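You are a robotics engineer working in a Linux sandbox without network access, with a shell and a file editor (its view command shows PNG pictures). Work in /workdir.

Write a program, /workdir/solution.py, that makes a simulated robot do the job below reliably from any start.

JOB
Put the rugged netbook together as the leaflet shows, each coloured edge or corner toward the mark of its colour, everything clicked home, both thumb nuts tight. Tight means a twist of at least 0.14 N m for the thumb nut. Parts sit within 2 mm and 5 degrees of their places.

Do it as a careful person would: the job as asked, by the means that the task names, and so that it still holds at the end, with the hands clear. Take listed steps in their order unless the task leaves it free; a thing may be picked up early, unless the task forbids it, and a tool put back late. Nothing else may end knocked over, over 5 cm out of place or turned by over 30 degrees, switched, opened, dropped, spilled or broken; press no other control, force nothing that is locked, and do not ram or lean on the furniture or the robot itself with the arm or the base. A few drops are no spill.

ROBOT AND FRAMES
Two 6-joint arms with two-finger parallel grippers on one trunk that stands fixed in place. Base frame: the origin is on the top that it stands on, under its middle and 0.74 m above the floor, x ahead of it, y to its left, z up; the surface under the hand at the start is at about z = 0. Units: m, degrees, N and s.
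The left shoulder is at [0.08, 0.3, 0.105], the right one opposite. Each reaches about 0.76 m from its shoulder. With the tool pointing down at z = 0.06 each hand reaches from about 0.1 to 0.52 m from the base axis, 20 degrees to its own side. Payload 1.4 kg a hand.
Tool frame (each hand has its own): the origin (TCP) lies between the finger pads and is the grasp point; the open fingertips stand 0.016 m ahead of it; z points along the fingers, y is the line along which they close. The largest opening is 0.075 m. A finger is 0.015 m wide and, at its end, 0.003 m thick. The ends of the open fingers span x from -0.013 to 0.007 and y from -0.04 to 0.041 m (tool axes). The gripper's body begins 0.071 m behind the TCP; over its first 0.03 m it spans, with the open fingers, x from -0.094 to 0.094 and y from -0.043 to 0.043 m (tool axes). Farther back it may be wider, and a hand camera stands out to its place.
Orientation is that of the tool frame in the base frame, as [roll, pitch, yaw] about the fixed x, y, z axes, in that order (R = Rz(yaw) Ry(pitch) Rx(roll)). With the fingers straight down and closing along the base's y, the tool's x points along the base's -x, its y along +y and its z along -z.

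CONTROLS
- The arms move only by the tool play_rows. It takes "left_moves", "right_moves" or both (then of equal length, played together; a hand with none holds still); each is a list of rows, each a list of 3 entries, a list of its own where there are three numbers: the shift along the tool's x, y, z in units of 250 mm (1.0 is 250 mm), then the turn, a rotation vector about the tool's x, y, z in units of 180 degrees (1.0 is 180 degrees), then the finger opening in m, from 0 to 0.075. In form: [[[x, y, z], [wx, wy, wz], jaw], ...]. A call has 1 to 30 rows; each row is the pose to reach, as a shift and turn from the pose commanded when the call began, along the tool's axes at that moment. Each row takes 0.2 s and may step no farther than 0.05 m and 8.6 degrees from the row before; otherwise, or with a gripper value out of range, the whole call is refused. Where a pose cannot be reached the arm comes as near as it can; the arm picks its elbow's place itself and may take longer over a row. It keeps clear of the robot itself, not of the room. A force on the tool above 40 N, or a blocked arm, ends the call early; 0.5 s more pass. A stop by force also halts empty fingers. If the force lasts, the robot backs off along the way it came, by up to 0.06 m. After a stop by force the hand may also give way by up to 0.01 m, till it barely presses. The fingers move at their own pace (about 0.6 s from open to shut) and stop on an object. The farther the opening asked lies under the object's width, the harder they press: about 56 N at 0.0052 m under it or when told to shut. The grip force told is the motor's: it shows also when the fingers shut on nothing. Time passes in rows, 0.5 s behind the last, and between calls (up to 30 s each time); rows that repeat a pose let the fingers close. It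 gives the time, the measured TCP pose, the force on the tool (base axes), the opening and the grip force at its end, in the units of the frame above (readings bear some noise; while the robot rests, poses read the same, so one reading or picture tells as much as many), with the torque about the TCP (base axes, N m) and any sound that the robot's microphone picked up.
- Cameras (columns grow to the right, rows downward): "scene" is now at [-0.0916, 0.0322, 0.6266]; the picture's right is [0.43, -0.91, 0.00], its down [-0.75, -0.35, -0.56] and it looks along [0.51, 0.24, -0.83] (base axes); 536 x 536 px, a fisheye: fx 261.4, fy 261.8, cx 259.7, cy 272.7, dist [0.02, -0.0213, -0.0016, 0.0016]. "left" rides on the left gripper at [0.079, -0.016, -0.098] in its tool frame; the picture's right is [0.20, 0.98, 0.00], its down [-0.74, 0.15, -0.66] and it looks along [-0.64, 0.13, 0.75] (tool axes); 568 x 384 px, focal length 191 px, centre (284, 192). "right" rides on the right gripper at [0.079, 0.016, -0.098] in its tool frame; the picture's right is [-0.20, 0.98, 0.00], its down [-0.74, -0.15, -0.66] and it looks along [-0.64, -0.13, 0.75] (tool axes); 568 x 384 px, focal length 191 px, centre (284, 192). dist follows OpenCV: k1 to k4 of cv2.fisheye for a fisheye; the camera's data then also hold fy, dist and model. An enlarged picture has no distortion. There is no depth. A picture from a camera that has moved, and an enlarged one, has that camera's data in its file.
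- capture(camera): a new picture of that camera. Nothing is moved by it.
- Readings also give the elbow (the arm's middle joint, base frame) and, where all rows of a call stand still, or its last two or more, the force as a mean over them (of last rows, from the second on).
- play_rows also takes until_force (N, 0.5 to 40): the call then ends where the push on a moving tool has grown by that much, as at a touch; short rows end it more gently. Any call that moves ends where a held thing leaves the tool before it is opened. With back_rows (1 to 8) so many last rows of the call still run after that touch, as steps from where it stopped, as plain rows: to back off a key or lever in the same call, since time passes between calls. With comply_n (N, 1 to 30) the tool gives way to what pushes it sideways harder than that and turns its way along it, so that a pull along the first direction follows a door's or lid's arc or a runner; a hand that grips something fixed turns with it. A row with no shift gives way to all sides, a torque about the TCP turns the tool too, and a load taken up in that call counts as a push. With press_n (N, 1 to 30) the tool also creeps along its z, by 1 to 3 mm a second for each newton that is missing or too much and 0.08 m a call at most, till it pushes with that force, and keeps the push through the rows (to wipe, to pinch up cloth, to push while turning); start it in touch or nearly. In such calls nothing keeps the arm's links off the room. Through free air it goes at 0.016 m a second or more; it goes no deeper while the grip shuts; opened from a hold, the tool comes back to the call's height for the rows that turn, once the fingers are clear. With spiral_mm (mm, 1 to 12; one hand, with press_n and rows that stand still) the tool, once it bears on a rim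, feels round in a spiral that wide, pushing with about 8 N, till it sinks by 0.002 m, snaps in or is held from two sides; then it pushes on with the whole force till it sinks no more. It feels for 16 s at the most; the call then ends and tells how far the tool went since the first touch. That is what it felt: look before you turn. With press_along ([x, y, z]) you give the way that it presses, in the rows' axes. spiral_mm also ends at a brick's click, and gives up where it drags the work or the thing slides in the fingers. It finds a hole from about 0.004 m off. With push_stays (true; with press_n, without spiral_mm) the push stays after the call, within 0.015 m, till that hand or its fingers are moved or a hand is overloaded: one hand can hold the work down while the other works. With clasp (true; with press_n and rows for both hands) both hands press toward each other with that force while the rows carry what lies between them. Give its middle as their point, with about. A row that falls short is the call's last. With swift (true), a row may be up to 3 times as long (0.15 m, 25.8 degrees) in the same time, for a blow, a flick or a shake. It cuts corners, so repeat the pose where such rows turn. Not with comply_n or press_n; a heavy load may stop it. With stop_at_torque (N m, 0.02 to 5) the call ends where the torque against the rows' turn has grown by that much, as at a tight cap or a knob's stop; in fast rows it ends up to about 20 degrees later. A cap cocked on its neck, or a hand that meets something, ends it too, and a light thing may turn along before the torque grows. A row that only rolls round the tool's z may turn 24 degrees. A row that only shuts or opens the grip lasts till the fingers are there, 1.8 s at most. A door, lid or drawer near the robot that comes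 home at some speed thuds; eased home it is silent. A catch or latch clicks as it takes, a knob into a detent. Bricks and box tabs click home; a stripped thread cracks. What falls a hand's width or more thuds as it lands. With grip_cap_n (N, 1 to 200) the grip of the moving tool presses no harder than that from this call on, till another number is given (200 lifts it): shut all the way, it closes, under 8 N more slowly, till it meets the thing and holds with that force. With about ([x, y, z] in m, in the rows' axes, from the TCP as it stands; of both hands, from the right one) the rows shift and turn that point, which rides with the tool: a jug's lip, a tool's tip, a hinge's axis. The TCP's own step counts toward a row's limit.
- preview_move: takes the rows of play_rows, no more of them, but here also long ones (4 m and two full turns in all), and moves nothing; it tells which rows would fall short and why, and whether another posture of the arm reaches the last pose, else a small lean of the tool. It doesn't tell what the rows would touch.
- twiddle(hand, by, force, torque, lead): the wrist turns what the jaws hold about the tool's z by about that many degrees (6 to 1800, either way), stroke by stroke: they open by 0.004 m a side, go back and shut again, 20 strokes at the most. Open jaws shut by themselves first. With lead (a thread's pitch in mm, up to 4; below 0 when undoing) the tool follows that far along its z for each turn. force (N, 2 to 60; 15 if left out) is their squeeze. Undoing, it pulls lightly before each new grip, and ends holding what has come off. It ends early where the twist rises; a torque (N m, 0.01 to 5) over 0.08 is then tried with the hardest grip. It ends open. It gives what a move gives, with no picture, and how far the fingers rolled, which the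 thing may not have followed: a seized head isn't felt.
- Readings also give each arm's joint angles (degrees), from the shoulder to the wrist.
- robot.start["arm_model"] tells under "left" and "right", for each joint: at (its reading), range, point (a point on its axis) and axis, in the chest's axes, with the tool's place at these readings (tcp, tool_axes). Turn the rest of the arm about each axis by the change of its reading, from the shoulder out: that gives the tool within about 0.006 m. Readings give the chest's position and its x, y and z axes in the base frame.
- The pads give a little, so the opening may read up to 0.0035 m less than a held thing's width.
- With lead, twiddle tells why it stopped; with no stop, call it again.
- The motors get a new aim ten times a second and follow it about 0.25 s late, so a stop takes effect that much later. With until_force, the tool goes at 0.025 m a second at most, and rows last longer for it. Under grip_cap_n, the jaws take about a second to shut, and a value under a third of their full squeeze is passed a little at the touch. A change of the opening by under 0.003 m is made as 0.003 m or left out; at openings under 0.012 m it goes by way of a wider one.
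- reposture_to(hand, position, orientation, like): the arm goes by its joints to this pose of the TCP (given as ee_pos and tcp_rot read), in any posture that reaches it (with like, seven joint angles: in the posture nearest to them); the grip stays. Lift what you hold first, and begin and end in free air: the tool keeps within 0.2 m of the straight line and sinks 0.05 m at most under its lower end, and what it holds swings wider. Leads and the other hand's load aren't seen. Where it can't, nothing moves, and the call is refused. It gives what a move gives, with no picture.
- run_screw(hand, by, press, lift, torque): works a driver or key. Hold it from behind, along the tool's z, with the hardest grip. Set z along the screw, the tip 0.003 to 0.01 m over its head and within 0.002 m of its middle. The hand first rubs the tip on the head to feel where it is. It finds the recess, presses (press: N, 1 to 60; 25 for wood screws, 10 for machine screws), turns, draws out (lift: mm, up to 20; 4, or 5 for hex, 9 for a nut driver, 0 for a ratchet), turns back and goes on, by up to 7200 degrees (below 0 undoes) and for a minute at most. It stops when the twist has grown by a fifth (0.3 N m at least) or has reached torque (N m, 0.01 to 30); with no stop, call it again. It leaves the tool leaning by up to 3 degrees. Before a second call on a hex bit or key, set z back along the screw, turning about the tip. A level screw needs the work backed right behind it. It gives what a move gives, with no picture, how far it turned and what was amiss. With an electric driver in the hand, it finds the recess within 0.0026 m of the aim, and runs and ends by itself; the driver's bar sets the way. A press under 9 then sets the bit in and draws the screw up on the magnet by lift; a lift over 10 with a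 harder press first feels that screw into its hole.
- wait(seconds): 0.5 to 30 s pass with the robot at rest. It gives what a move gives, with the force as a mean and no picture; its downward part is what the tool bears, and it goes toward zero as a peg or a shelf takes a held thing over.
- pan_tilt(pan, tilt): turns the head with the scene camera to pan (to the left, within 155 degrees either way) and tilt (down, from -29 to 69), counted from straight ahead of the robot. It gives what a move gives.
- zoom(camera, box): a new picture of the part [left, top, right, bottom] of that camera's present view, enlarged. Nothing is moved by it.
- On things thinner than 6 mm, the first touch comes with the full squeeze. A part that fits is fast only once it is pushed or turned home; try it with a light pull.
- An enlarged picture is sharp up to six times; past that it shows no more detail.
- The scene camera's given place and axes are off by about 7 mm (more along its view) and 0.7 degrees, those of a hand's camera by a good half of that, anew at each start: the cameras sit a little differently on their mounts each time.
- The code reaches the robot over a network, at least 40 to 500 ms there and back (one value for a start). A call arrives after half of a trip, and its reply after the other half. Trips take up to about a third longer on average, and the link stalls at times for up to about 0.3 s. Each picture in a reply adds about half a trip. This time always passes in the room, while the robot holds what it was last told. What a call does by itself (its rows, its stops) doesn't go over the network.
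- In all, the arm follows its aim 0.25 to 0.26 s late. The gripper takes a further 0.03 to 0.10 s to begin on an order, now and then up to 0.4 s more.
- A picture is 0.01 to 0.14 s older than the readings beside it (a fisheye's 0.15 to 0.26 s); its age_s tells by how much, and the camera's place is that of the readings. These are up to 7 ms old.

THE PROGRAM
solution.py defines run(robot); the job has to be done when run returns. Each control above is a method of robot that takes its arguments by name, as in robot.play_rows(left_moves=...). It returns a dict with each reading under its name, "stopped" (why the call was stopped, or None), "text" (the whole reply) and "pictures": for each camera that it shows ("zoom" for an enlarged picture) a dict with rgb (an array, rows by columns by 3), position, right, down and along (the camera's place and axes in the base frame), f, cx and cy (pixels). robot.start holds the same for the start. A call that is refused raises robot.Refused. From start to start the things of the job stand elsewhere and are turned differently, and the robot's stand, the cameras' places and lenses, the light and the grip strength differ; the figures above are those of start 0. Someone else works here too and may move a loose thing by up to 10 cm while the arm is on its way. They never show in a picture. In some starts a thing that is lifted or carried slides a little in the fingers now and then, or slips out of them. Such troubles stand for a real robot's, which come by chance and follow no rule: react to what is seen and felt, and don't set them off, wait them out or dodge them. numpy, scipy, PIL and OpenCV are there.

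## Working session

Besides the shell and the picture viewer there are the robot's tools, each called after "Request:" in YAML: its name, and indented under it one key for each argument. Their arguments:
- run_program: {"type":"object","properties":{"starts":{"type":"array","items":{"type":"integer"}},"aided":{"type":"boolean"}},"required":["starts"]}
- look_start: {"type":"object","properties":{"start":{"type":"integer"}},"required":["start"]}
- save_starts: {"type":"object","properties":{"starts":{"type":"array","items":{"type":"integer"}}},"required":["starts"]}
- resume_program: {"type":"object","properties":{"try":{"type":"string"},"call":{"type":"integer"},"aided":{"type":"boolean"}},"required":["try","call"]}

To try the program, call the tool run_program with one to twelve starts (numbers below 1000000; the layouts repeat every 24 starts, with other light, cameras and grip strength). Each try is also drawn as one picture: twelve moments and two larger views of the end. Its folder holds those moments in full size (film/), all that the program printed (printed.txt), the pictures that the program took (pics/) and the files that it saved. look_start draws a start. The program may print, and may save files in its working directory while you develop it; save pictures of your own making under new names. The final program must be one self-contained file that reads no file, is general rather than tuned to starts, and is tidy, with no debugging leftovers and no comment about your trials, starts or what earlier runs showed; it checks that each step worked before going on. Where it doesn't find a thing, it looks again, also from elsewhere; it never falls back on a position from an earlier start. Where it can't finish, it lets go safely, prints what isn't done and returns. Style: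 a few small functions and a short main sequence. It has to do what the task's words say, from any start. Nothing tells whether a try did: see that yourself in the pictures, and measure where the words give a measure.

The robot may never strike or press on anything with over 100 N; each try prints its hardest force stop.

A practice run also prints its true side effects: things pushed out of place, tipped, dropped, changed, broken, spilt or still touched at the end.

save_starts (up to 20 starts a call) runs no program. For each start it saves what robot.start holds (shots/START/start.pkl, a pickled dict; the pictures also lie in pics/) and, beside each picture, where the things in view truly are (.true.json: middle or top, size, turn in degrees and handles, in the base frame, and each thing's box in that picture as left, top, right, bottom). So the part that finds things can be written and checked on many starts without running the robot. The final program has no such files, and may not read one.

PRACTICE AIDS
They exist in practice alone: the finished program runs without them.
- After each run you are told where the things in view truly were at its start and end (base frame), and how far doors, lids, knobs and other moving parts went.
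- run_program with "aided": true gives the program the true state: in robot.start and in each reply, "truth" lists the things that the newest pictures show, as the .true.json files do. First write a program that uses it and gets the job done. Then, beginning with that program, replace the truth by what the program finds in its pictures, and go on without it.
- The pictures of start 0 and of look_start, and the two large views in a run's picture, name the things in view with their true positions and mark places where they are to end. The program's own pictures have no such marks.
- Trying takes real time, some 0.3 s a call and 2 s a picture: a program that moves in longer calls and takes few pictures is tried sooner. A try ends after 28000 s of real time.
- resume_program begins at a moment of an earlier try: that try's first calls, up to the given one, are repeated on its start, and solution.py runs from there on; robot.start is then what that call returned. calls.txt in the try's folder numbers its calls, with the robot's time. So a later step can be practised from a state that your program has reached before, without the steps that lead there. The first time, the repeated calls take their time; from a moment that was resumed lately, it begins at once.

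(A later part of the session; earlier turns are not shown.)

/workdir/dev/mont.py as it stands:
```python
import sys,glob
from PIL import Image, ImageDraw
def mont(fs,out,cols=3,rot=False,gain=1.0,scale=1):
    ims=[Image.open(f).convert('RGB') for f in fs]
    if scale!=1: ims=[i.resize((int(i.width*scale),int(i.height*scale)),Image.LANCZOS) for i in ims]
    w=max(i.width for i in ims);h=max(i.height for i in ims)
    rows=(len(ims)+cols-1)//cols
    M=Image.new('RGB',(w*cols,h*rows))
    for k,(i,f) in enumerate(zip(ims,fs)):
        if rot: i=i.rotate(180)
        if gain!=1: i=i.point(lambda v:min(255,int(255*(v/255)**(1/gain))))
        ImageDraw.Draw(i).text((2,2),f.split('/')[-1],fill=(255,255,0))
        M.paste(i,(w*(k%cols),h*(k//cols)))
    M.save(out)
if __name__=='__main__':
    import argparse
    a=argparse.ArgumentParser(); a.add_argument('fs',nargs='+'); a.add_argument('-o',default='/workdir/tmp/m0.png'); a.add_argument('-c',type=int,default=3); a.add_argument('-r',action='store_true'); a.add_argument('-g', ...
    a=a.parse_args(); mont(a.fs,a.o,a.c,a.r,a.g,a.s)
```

Request:
run_program:
  starts: [6]

```text
start 6: the program ran to its end; ended at 156 s after 73 calls; force stops 0; side effects: none; picture: runs/012_start6/film.png
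truly, at the start (base frame, m): processor middle [0.239, -0.215, 0.014], turned 0.0 degrees; blower fan middle [0.489, 0.157, 0.006], turned -81.0 degrees; copper heat sink middle [0.412, -0.337, 0.011], turned 102.0 degrees; slim disk middle [0.474, 0.012, 0.005], turned -168.0 degrees; charging inlet middle [0.475, -0.102, 0.006], turned 46.0 degrees; speaker middle [0.502, -0.292, 0.006], turned 42.0 degrees; speaker middle [0.289, -0.475, 0.006], turned 141.0 degrees; service cover middle [0.242, 0.397, 0.006], turned -91.0 degrees; spring clip middle [0.254, -0.4, 0.014], turned -30.0 degrees; blue memory board middle [0.306, -0.235, 0.014], turned -90.0 degrees; blue memory board middle [0.306, -0.34, 0.014], turned -90.0 degrees; wireless card middle [0.239, -0.285, 0.014], turned -90.0 degrees; thumb nut middle [0.612, -0.34, 0.005], turned -28.0 degrees; thumb nut middle [0.493, -0.189, 0.005], turned -3.0 degrees; netbook battery middle [0.45, 0.308, 0.01], turned 89.0 degrees; rubber foot middle [0.534, 0.306, 0.007], turned -117.0 degrees
truly, at the end (base frame, m): processor middle [0.239, -0.215, 0.014], turned 0.0 degrees; blower fan middle [0.489, 0.157, 0.006], turned -81.0 degrees; copper heat sink middle [0.412, -0.337, 0.011], turned 102.0 degrees; slim disk middle [0.474, 0.012, 0.005], turned -168.0 degrees; charging inlet middle [0.475, -0.102, 0.006], turned 46.0 degrees; speaker middle [0.502, -0.292, 0.006], turned 42.0 degrees; speaker middle [0.289, -0.475, 0.006], turned 141.0 degrees; service cover middle [0.242, 0.397, 0.006], turned -91.0 degrees; spring clip middle [0.254, -0.4, 0.014], turned -30.0 degrees; blue memory board middle [0.306, -0.235, 0.014], turned -90.0 degrees; blue memory board middle [0.306, -0.34, 0.014], turned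 -90.0 degrees; wireless card middle [0.239, -0.285, 0.014], turned -90.0 degrees; coin cell middle [0.239, -0.345, 0.014], turned -90.0 degrees; thumb nut middle [0.493, -0.189, 0.005], turned -3.0 degrees; netbook battery middle [0.45, 0.308, 0.01], turned 89.0 degrees; rubber foot middle [0.283, 0.2, 0.007], turned -110.0 degrees
```

```bash
cd /workdir; cat runs/012_start6/log.txt
```

```text
left fingers 0.8309178743961353 [-75.46 -19.37 109.58]
right fingers 0.9448818897637795 [-86.29  17.47 118.63]
scene 0.7750256 [ 0.28 -0.    0.02] -90.0
left 0.91 [ -42.14   14.14   80.56  -89.89  -14.37 -108.8 ] [ 0.33 -0.37  0.01  0.37  0.   -0.03] 31.3
left 0.42 [ -45.08   -8.96  105.56  -96.61   -0.17 -105.03] [-0.16  0.16 -0.21  0.04  0.    0.26] 35.1
left 0.87 [-56.34  38.72  45.03 -84.02  -0.21 -93.71] [-0.02  0.23 -0.12  0.2   0.02 -0.  ] 41.5
left 0.96 [ -26.64    5.19   91.52 -108.86   -8.05  -32.39] [ 0.29 -0.01 -0.38 -0.03 -0.29 -0.41] 48.2
left 0.95 [ -60.22   23.24   68.35 -104.76    7.64   29.05] [ 0.28 -0.06  0.18 -0.05 -0.27  0.03] 52.6
left 0.96 [-47.69  33.98  51.56 -81.06  14.16 108.38] [ 0.04  0.25  0.05  0.02  0.04 -0.18] 60.6
left 0.95 [-50.54   4.27  92.77 -97.26  -0.01 110.81] [-0.   -0.13  0.21  0.23 -0.01 -0.24] 66.0
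right 0.94 [  50.43    3.13   94.41  -97.01    1.36 -110.41] [-0.05  0.05 -0.37 -0.11 -1.46  0.03] 80.6
right 0.97 [  47.41   32.47   54.35  -82.35  -14.2  -107.85] [-0.06  0.52 -0.81  0.47 -0.16 -0.08] 85.0
right 0.96 [ 45.18  28.34  62.59 -90.2    0.15 -14.71] [-0.05 -0.46 -0.01 -0.27 -0.14 -0.35] 91.3
right 0.96 [  32.02    8.92   87.09 -108.97    6.98   27.24] [ 0.07 -0.04 -0.04 -0.31  0.12  0.08] 95.3
right 0.92 [ 48.7   42.75  38.5  -81.22   0.14  71.75] [-0.08  0.64 -0.95  0.3  -0.   -0.32] 99.8
right 0.96 [ 41.1    1.    94.75 -90.54  14.34 109.49] [-0.08  0.27  0.15 -0.48  0.02  0.17] 105.0
right 0.93 [ 65.59  22.79  70.12 -92.82   0.15 114.79] [-0.15 -0.29  0.13  0.16  0.   -0.15] 108.6
N [282.74   9.01  21.  ] -87.3935003968916
[ 1.91 -0.04  0.49  3.64  0.61 -3.17] [-0.3   0.32  0.53 -1.22 -0.68 -0.21]
[ 2.29 -0.25  0.22 -1.56 -0.27  1.56] [ 0.06  1.18 -0.15 -1.18 -0.62 -0.08]
left [-0.62  3.02 -0.29  0.11 -0.12  0.43]
left [-21.35   0.34  -1.23   0.55  -6.57  -1.34]
left [-0.42  2.25  0.15  0.1   0.62  0.34]
left [-1.96 -0.34  0.94 -0.14  0.07  0.18]
left [ 0.59 -2.16  0.19 -0.25  0.2   0.41]
left [ 2.83  0.15  0.24  0.12 -0.01  0.58]
left [ 0.29 -0.48 -0.1   0.13 -0.    0.76]
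right [-1.1  -0.9   0.14 -0.06 -0.11 -0.16]
right [-6.4   0.24  0.04  0.18  0.22 -0.05]
right [-0.42 -1.03  0.17 -0.12 -0.21 -0.09]
right [ 1.71 -0.86  1.23 -0.   -0.05  0.38]
right [ 0.43  2.47  0.67  0.09 -0.13 -0.19]
right [ 1.51  1.53  0.49  0.18 -0.06  0.16]
right [ 0.11 -0.04 -1.64  0.25 -0.73 -0.02]
hover right 0.87 seen [141.86 -39.37  29.06] [-0.55 -0.42  0.2 ] model [140.28 -36.93  28.61] lag [-0.39  0.79  0.73 -0.98 -0.89  0.66] [-0.2, 1.7, 2.3]
touch right 0.80 seen [143.13 -40.63  19.13] [-1.07 -1.01  0.18] model [140.98 -38.63  18.4 ] lag [-0.04  0.86  2.36 -3.49 -0.13  0.07] [1.6, 2.4, 11.0]
[0.49, 0.76, 6.46]
push5 right 0.81 seen [143.12 -40.61  19.14] [-1.06 -1.    0.16] model [140.72 -38.97  18.63] lag [-0.04  0.85  0.68 -1.62  0.4   0.04] [0.0, 1.1, 5.7]
[-0.59, 0.19, 9.14]
push10 right 0.82 seen [143.15 -40.58  19.07] [-1.05 -0.96  0.17] model [140.56 -39.22  18.6 ] lag [-0.03  1.64  1.37 -3.23  0.8   0.09] [-1.2, 0.7, 9.2]
[-1.0, -0.68, 17.33]
push20 right 0.63 seen [139.42 -40.29  18.52] [-0.88 -1.14  0.22] model [139.62 -39.83  18.09] lag [-0.22  3.17  2.69 -6.29  1.69  0.27] [0.4, -1.1, 18.6]
[-1.73, -0.36, 25.58]
push28 right 0.82 seen [143.14 -40.53  19.03] [-1.06 -0.97  0.17] model [139.67 -39.71  17.73] lag [-0.14  4.37  3.78 -8.79  2.4   0.34] [-2.2, -0.8, 26.0]
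```

```bash
cd /workdir/dev; ls ../runs/012_start6/pics/*.png | tail -7; python mont.py -r -g 1.6 -c 2 -s 1.5 $(ls ../runs/012_start6/pics/*.png | tail -6 | sed -n '1p;2p;6p') ../runs/012_start6/film/*11*
```

```text
../runs/012_start6/pics/068_right.png
../runs/012_start6/pics/077_zoom.png
../runs/012_start6/pics/079_zoom.png
../runs/012_start6/pics/081_zoom.png
../runs/012_start6/pics/084_zoom.png
../runs/012_start6/pics/086_zoom.png
../runs/012_start6/pics/088_zoom.png
```

View /workdir/tmp/m0.png

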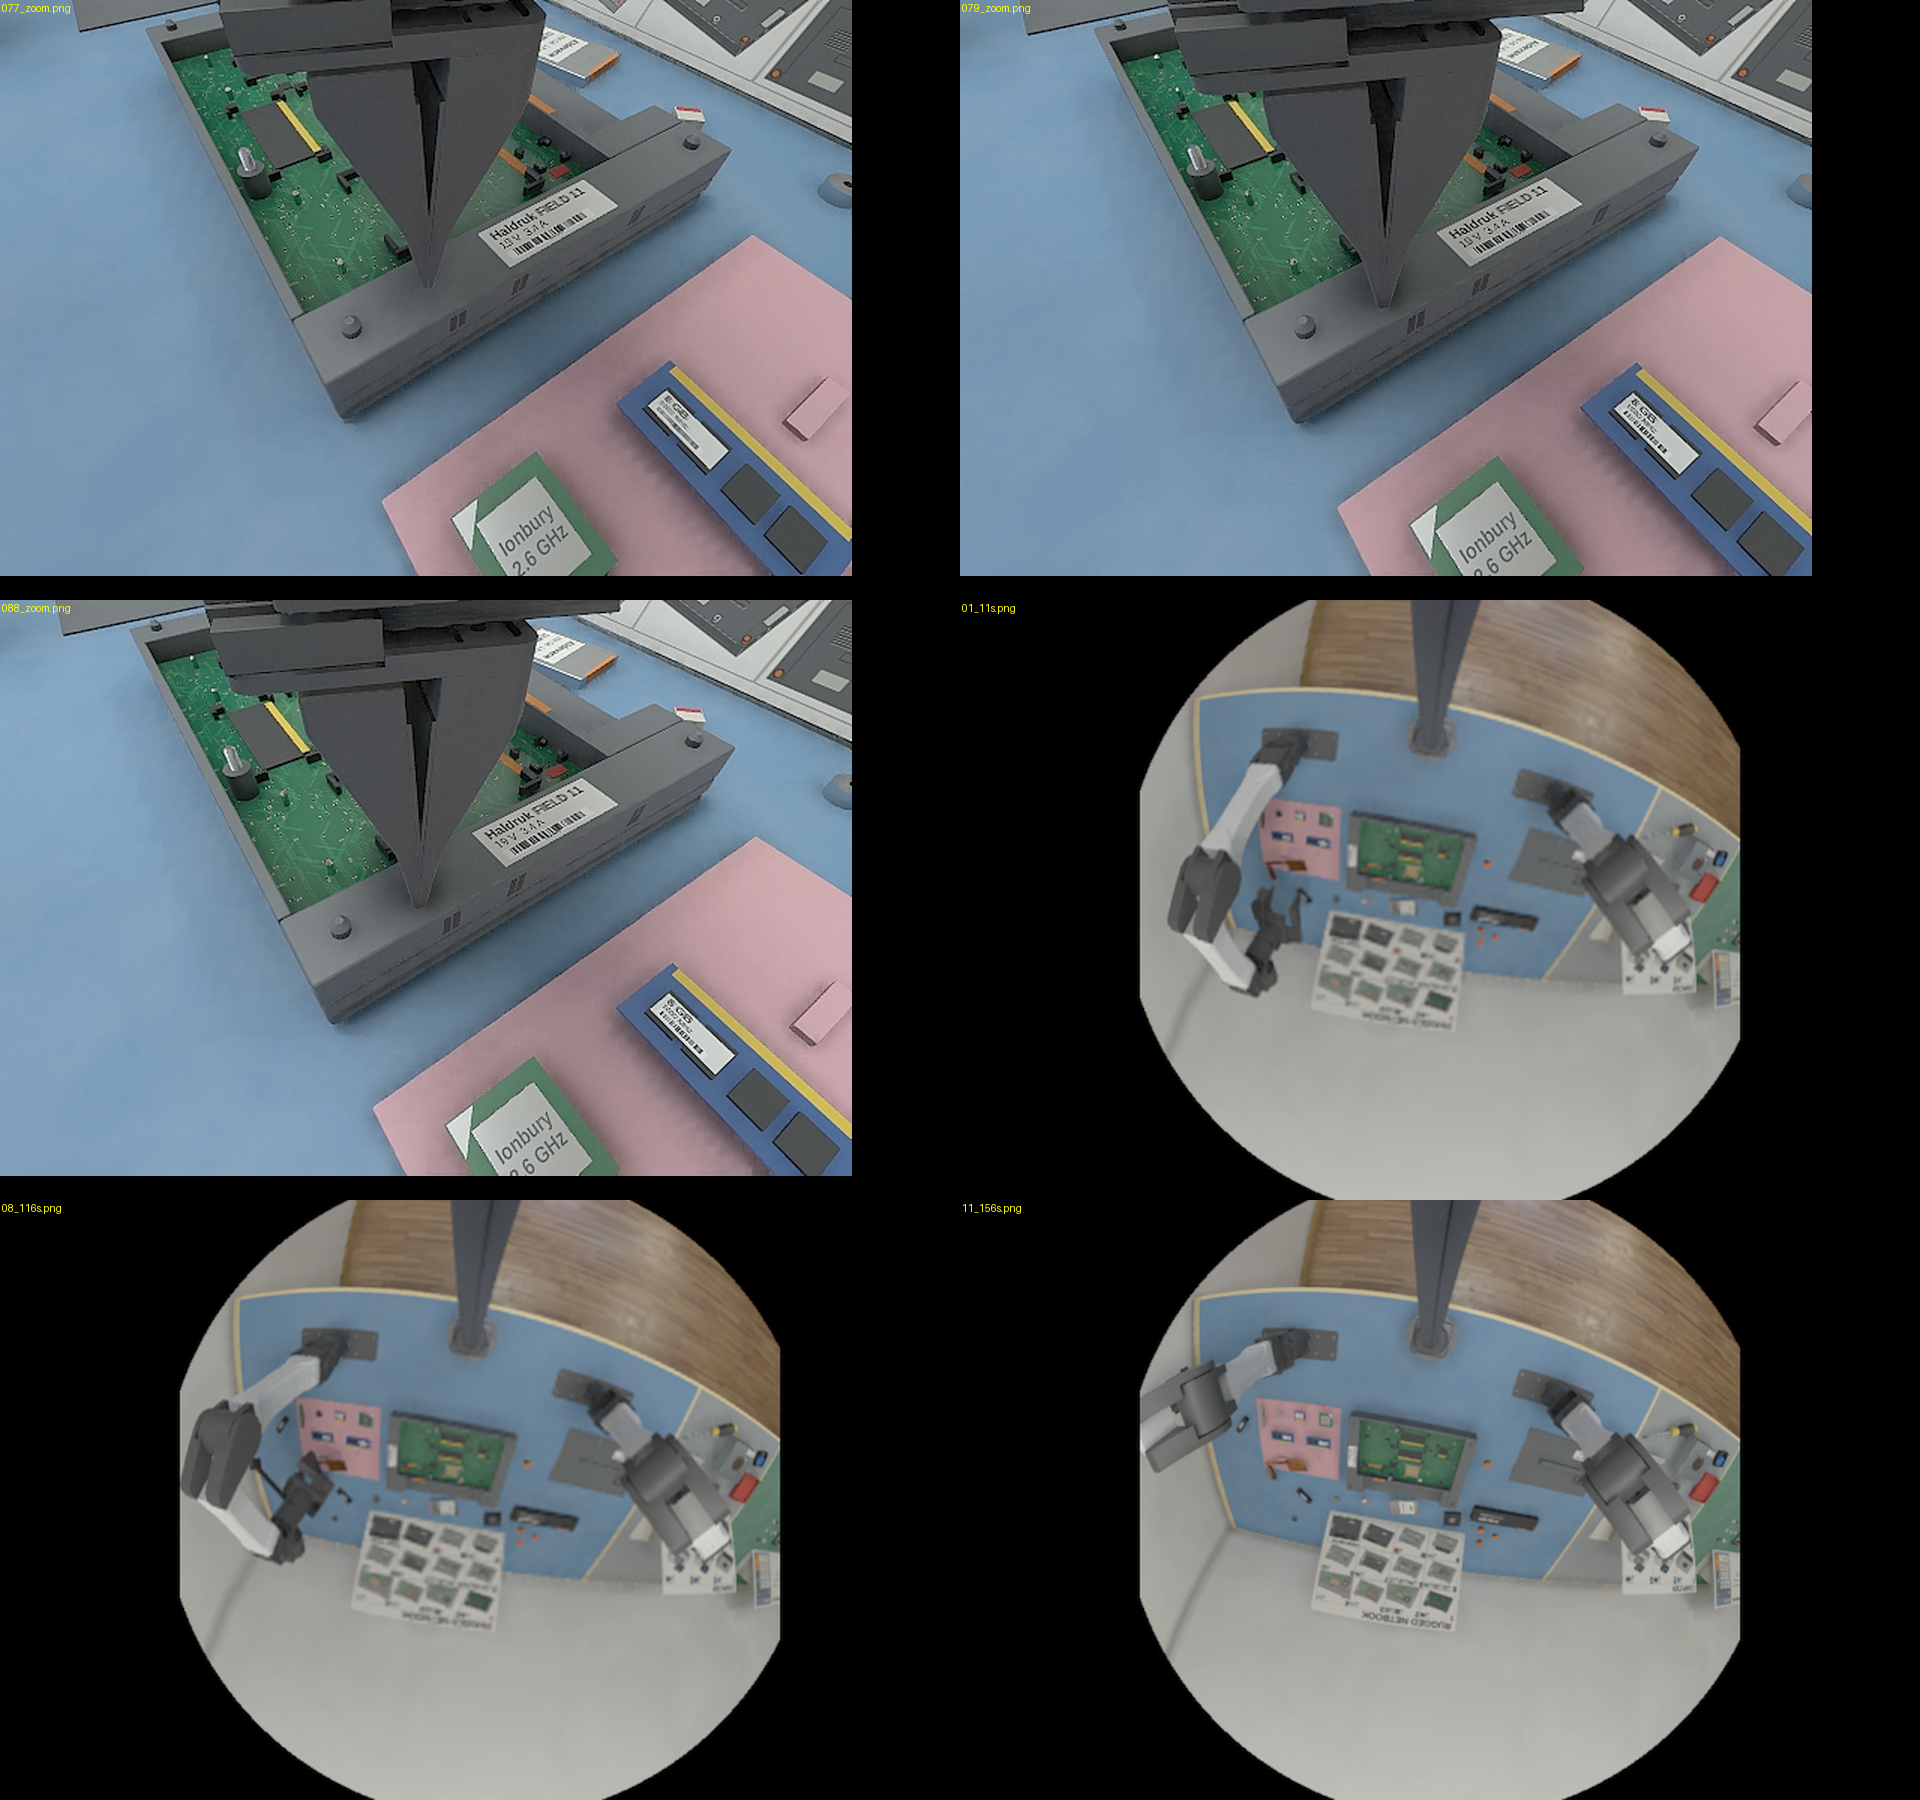

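```bash
cd /workdir; ls; ls dev runs; cat dev/vis.py
```

```text
dev
pics
runs
shots
solution.py
start0
tmp
dev:
__pycache__
an008.py
an009a.py
an009b.py
an009c.py
an010.py
an010b.py
an_k.py
arm.py
bot0.py
calib.py
exp1.py
exp2.py
fing0.py
fing1.py
fing2.py
fit_chassis.py
fit_chassis2.py
fit_chassis3.py
fit_chassis4.py
fit_parts.py
fit_parts2.py
gather1.py
kin.py
mont.py
sfm.py
shapes.py
stitch.py
t_chain.py
tools.py
vis.py

runs:
002_start0
003_start0
004_start0
005_start0
006_start0
007_start0
008_start0
009_start0
009_start1
009_start2
009_start3
009_start4
009_start5
010_start0
010_start1
010_start2
010_start3
011_start0
011_start4
011_start6
011_start7
012_start6
from itertools import accumulate, product

import cv2
import numpy as np
from scipy.spatial.transform import Rotation

MM = 0.001
UP = np.array([0.0, 0.0, 1.0])


# ---------------------------------------------------------------- poses (4 x 4 matrices)

def turn(vector):
    return cv2.Rodrigues(np.asarray(vector, float))[0]


def turn_of(matrix):
    return Rotation.from_matrix(matrix[:3, :3]).as_rotvec()


def pose(place=(0, 0, 0), rotation=np.eye(3)):
    result = np.eye(4)
    result[:3, :3], result[:3, 3] = rotation, place
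    return result


def flat(x=0.0, y=0.0, z=0.0, yaw=0.0):
    return pose((x, y, z), turn(UP * np.radians(yaw)))


def inv(p):
    return pose(-p[:3, :3].T @ p[:3, 3], p[:3, :3].T)


def apply(p, points):
    return np.asarray(points) @ p[:3, :3].T + p[:3, 3]


def nudge(p, step):
    """The pose moved by a shift and a turn along its own axes."""
    return p @ pose(step[:3], turn(step[3:]))


def between(a, b):
    """The step that nudges pose a to pose b."""
    d = inv(a) @ b
    return np.r_[d[:3, 3], turn_of(d)]


def yaw_of(p):
    return np.degrees(np.arctan2(p[1, 0], p[0, 0]))


def unit(v):
    return v / (np.linalg.norm(v, axis=-1, keepdims=True) + 1e-12)


def spread(mm, degrees):
    """Standard deviations of a pose along and about its own axes."""
    return np.r_[np.broadcast_to(mm, 3) * MM, np.radians(np.broadcast_to(degrees, 3))]


# ---------------------------------------------------------------- shapes made of convex blocks (given in mm)

def block(lower, upper, low, high, colour, traced=True):
    """A convex block between two level polygons. The edges of traced blocks are looked for in pictures."""
    rings = [np.c_[np.array(ring, float), np.full(len(ring), z)] * MM for ring, z in ((lower, low), (upper, high))]
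    return *rings, np.array(colour, float), traced


def prism(corners, low, high, colour, traced=True):
    return block(corners, corners, low, high, colour, traced)


def oblong(x0, x1, y0, y1):
    return np.array([[x0, y0], [x1, y0], [x1, y1], [x0, y1]])


def slab(x0, x1, y0, y1, low, high, colour, traced=True):
    return prism(oblong(x0, x1, y0, y1), low, high, colour, traced)


def box(x, y, width, depth, low, high, colour, traced=True):
    return slab(x - width / 2, x + width / 2, y - depth / 2, y + depth / 2, low, high, colour, traced)


def disc(x, y, width, low, high, colour, traced=True, depth=None):
    angles = np.arange(20) * np.pi / 10
    radii = np.array([width, depth or width]) / 2 * 1.008
    return prism(np.c_[np.cos(angles), np.sin(angles)] * radii + [x, y], low, high, colour, traced)


class Shape:
    """Convex blocks, kept as bounding planes and as points along their edges."""

    def __init__(self, blocks, spacing=1.5 * MM):
        self.blocks = blocks
        planes, colours, edges, self.first = [], [], [], []
        for lower, upper, colour, traced in blocks:
            low, high = lower[0, 2], upper[0, 2]
            along_lower, along_upper = np.roll(lower, -1, 0) - lower, np.roll(upper, -1, 0) - upper
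            out = unit(np.cross(along_lower, upper - lower))
            self.first.append(len(planes))
            planes += [[0, 0, 1, high], [0, 0, -1, -low], *np.c_[out, (out * lower).sum(1)]]
            colours += [colour] + [0.6 * colour] * (len(lower) + 1)
            for i in range(len(lower) if traced else 0):
                lines = [(upper[i], along_upper[i], UP, out[i], 0)]
                if high - low > 0.6 * MM:
                    lines += [(lower[i], along_lower[i], -UP, out[i], 0),
                              (lower[i], upper[i] - lower[i], out[i - 1], out[i], len(lower) > 8)]
                for origin, run, one, other, smooth in lines:
                    count = max(1, int(np.linalg.norm(run) / spacing))
                    points = origin + np.arange(1, count + 1)[:, None] / (count + 1) * run
                    edges.append(np.c_[points, np.tile([*unit(run), *one, *other, smooth], (count, 1))])
        self.planes, self.colours = np.array(planes, np.float32), np.array(colours)
        self.owner = np.searchsorted(self.first, np.arange(len(planes)), 'right') - 1
        self.edges = np.concatenate([np.zeros((0, 13)), *edges])
        self.corners = np.concatenate([ring for b in blocks for ring in b[:2]])

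    def cast(self, eye, rays):
        """How far each ray runs to the shape, and the colour that it meets."""
        facing = rays.astype(np.float32) @ self.planes[:, :3].T
        facing[facing == 0] = 1e-9
        reach = (self.planes[:, 3] - self.planes[:, :3] @ eye.astype(np.float32)) / facing
        entries = np.where(facing < 0, reach, -np.inf)
        enter = np.maximum.reduceat(entries, self.first, axis=1)
        leave = np.minimum.reduceat(np.where(facing > 0, reach, np.inf), self.first, axis=1)
        enter[(enter > leave) | (enter < 0)] = np.inf
        nearest = enter.argmin(1)
        face = np.where(self.owner == nearest[:, None], entries, -np.inf).argmax(1)
        return enter.min(1), self.colours[face]


# ---------------------------------------------------------------- fitting a shape to pictures

class View:
    """One picture without distortion. Points are given in the camera's frame."""

    def __init__(self, picture):
        self.f, self.centre = picture['f'], np.array([picture['cx'], picture['cy']]) - 0.5
        self.rgb = cv2.GaussianBlur(picture['rgb'].astype(np.float32), (0, 0), 0.6)
        self.size = np.array(self.rgb.shape[1::-1])
        axes = np.array([picture['right'], picture['down'], picture['along']]).T
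        self.told = pose(picture['position'], Rotation.from_matrix(axes).as_matrix())

    def pixels(self, points):
        return self.f * points[..., :2] / np.maximum(points[..., 2:], 1e-3) + self.centre

    def rays(self, pixels):
        return np.c_[(pixels - self.centre) / self.f, np.ones(len(pixels))]

    def holds(self, pixels, margin=2):
        return ((pixels > margin) & (pixels < self.size - 1 - margin)).all(-1)

    def colours(self, pixels):
        grid = pixels.reshape(len(pixels), -1, 2).astype(np.float32)
        found = cv2.remap(self.rgb, grid, None, cv2.INTER_LINEAR, borderMode=cv2.BORDER_REPLICATE)
        return found.reshape(*pixels.shape[:-1], 3)


def trace(scene, rays, backdrop):
    """Depth and colour along camera rays; scene lists (shape, pose in the camera's frame)."""
    depth, colour = np.full(len(rays), np.inf), np.tile(np.array(backdrop, float), (len(rays), 1))
    for shape, place in scene:
        reach, met = shape.cast(inv(place)[:3, 3], rays @ place[:3, :3])
        nearer = reach < depth
        depth[nearer], colour[nearer] = reach[nearer], met[nearer]
    return depth, colour


def expected_edges(view, shape, place, others, backdrop, most=700):
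    """The edge points that the view should show: their indices, normals and changes of colour."""
    edges = shape.edges
    sight = inv(place)[:3, 3] - edges[:, :3]
    one, other = (sight * edges[:, 6:9]).sum(1) > 0, (sight * edges[:, 9:12]).sum(1) > 0
    points = apply(place, edges[:, :3])
    pixels = view.pixels(points)
    index = np.flatnonzero(np.where(edges[:, 12] > 0, one != other, one | other) & view.holds(pixels, 4))
    index = np.random.default_rng(0).permutation(index)[:3 * most]
    points, pixels = points[index], pixels[index]
    ahead = view.pixels(points + 1e-4 * edges[index, 3:6] @ place[:3, :3].T)
    normals = unit(ahead - pixels)[:, ::-1] * [1, -1]
    rays = view.rays(np.r_[pixels, pixels + 1.2 * normals, pixels - 1.2 * normals])
    depth, colour = trace([(shape, place), *others], rays, backdrop)
    depth, colour = depth.reshape(3, -1), colour.reshape(3, -1, 3)
    change = colour[1] - colour[2]
    known = ~np.isnan(change[:, 0])
    shown = (depth[0] > points[:, 2] - 0.4 * MM) & (depth[1:].min(0) > points[:, 2] - 6 * MM)
    keep = np.flatnonzero(shown & (~known | (np.linalg.norm(change, axis=1) > 14)))[:most]
    return index[keep], normals[keep], change[keep]


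def edge_strength(view, pixels, normals, change, reach):
    """How well the picture shows each expected edge, at half-pixel steps along its normal."""
    steps = np.arange(-2 * reach - 2, 2 * reach + 3) / 2
    line = pixels[:, None] + steps[:, None] * normals[:, None]
    side = (normals[:, ::-1] * [1.2, -1.2])[:, None]
    profile = view.colours(line - side) + view.colours(line) + view.colours(line + side)
    slope = (profile[:, 4:] - profile[:, :-4]) / 3
    size = np.linalg.norm(slope, axis=2)
    agree = np.maximum((slope * unit(np.nan_to_num(change))[:, None]).sum(2), 0)
    return steps[2:-2], np.where(np.isnan(change[:, :1]), size, agree ** 2 / (size + 1e-6))


def edge_candidates(view, pixels, normals, change, reach, count=3):
    """Offsets along the normals of the clearest edges, and a weight for each."""
    steps, strength = edge_strength(view, pixels, normals, change, reach)
    before, here, after = strength[:, :-2], strength[:, 1:-1], strength[:, 2:]
    peaks = np.where((here >= before) & (here > after) & (here > 4), here, 0)
    offsets = steps[1:-1] + 0.25 * (before - after) / np.minimum(before - 2 * here + after, -1e-6)
    best = np.argsort(-peaks, 1)[:, :count]
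    peaks, offsets = np.take_along_axis(peaks, best, 1), np.take_along_axis(offsets, best, 1)
    weights = peaks / (peaks + 15) * peaks / (peaks[:, :1] + 1e-6)
    return np.where(peaks > 0, offsets, 0), weights


def edge_slopes(view, place, points, normals):
    """How each edge point moves along its normal, in pixels, when the pose is nudged."""
    seen = apply(place, points)
    slope = np.c_[normals, -(normals * seen[:, :2]).sum(1) / seen[:, 2]] * view.f / seen[:, 2:]
    slope = slope @ place[:3, :3]
    return np.c_[slope, np.cross(points, slope)]


def fit(views, shape, guess, doubt, others=(), backdrop=(np.nan,) * 3, reaches=(4, 2, 1), start=None):
    """Fits the shape's pose in the camera's frame to its edges in the views.

    doubt gives the standard deviations of the guess, reaches how far to look in each round (mm).
    Returns the pose, the share of the expected edges that were found and the pose's covariance.
    """
    place, prior = guess if start is None else start, np.diag(doubt ** -2.0)
    share, information = 0.0, prior
    for reach in reaches:
        found = []
        for view in views:
            index, normals, change = expected_edges(view, shape, place, others, backdrop)
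            if len(index) < 5:
                continue
            points = shape.edges[index, :3]
            seen = apply(place, points)
            span = max(2, int(round(reach * MM * view.f / np.median(seen[:, 2]))))
            offsets, weights = edge_candidates(view, view.pixels(seen), normals, change, span)
            found.append((edge_slopes(view, place, points, normals), offsets, weights, np.full(len(index), span)))
        if not found:
            return place, 0.0, np.diag(doubt ** 2)
        slopes, offsets, weights, spans = map(np.concatenate, zip(*found))
        step, back = np.zeros(6), between(place, guess)
        for width in np.geomspace(0.6, 0.15, 8):
            misses = offsets - (slopes @ step)[:, None]
            scale = np.maximum(width * spans, 0.8)[:, None]
            belief = weights / (1 + (misses / scale) ** 2) ** 2
            pick = belief.argmax(1)[:, None]
            weight = np.take_along_axis(belief, pick, 1)[:, 0] / (4 * scale[:, 0] ** 2)
            information = prior + (slopes.T * weight) @ slopes
            target = np.take_along_axis(offsets, pick, 1)[:, 0]
            step = np.linalg.solve(information, prior @ back + slopes.T @ (weight * target))
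        place = nudge(place, step)
        share = np.mean(((np.abs(misses) < 1.3) & (weights > 0.1)).any(1))
    return place, share, np.linalg.inv(information)


# ---------------------------------------------------------------- searching for a shape on the bench

BLUE, PINK = (68, 95, 122), (160, 115, 121)


def tones(rgb):
    """Two measures of hue and one of brightness, all zero for the blue bench mat."""
    red, green, blue = np.moveaxis(np.log((np.asarray(rgb, np.float32) + 8) / (np.array(BLUE, np.float32) + 8)), -1, 0)
    return np.stack([red - green, blue - green, 0.1 * (red + 2 * green + blue)], -1)


def contrast(rgb, valid):
    """How each pixel differs from the mat that it lies on, be it the blue or the pink one."""
    found = tones(rgb)
    blue = valid & (np.linalg.norm(found[..., :2], axis=-1) < 0.16)
    pink = valid & (np.linalg.norm((found - tones(PINK))[..., :2], axis=-1) < 0.13)
    if blue.sum() > 0.3 * pink.sum() and blue.any():
        found -= np.median(found[blue], 0)
    elif pink.any():
        found -= np.median(found[pink], 0) - tones(PINK)
    found *= 1 - np.exp(-(np.linalg.norm((found - tones(PINK))[..., :2], axis=-1, keepdims=True) / 0.14) ** 4)
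    return found * valid[..., None]


def plane_grid(place, half, step, height):
    """A grid of points at the given height over a pose; rows run along its y, columns along its x."""
    count = np.ceil(np.broadcast_to(half, 2) / step).astype(int)
    x, y = np.meshgrid(np.arange(-count[0], count[0] + 1) * step, np.arange(-count[1], count[1] + 1) * step)
    return apply(place, np.stack([x, y, np.full(x.shape, height)], -1))


def rectify(views, grid, others=()):
    """The contrast that the views show at the grid's points, and where they show it."""
    rgb, valid = np.zeros(grid.shape, np.float32), np.zeros(grid.shape[:2], bool)
    found = rgb.copy()
    for view in views:
        pixels = view.pixels(grid)
        shown = view.holds(pixels) & (grid[..., 2] > 0.01)
        if others:
            sparse = grid[::3, ::3]
            clear = trace(others, sparse.reshape(-1, 3), BLUE)[0].reshape(sparse.shape[:2]) > 1
            shown &= cv2.resize(cv2.erode(clear.astype(np.uint8), None), shown.shape[::-1]) > 0
        found[shown], valid = contrast(view.colours(pixels), shown)[shown], valid | shown
    return found, valid


def likeness(found, valid, shape, place, grid, margin):
    """For each shift over the rectified picture: how much it looks like the shape does from the camera."""
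    depth, colour = trace([(shape, place)], grid.reshape(-1, 3), BLUE)
    body = np.isfinite(depth).reshape(grid.shape[:2]).astype(np.uint8)
    mask = cv2.dilate(body, cv2.getStructuringElement(cv2.MORPH_ELLIPSE, (2 * margin + 1,) * 2)).astype(np.float32)
    wanted = cv2.GaussianBlur(tones(colour).reshape(grid.shape), (0, 0), 0.7) * mask[..., None]
    power = (wanted ** 2).sum(2)
    seen = cv2.matchTemplate(valid.astype(np.float32), power, cv2.TM_CCORR)
    energy = cv2.matchTemplate((found ** 2).sum(2), mask, cv2.TM_CCORR)
    agreement = cv2.matchTemplate(found, wanted, cv2.TM_CCORR)
    return 2 * agreement / (energy + seen + 0.25 * (power.sum() - seen) + 1e-6)


def search(views, shape, guess, radius, yaws, others=()):
    """The best of the shape's poses that lie level with the guess, within radius of it: (likeness, pose)."""
    extent = np.linalg.norm(shape.corners[:, :2], axis=1).max()
    step, top = max(extent / 40, 0.5 * MM, radius / 120), shape.corners[:, 2].max()
    margin = int(round(3 * MM / step)) + 1
    grid = plane_grid(guess, extent + 0.7 * top + margin * step, step, top)
    found, valid = rectify(views, plane_grid(guess, (len(grid) // 2 + int(radius / step) - 0.1) * step, step, top), others)
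    best = -1.0, guess
    for yaw in yaws:
        scores = likeness(found, valid, shape, guess @ flat(yaw=yaw), grid, margin)
        row, column = np.unravel_index(scores.argmax(), scores.shape)
        if scores[row, column] > best[0]:
            best = scores[row, column], guess @ flat((column - len(scores) // 2) * step, (row - len(scores) // 2) * step, 0, yaw)
    return best
```

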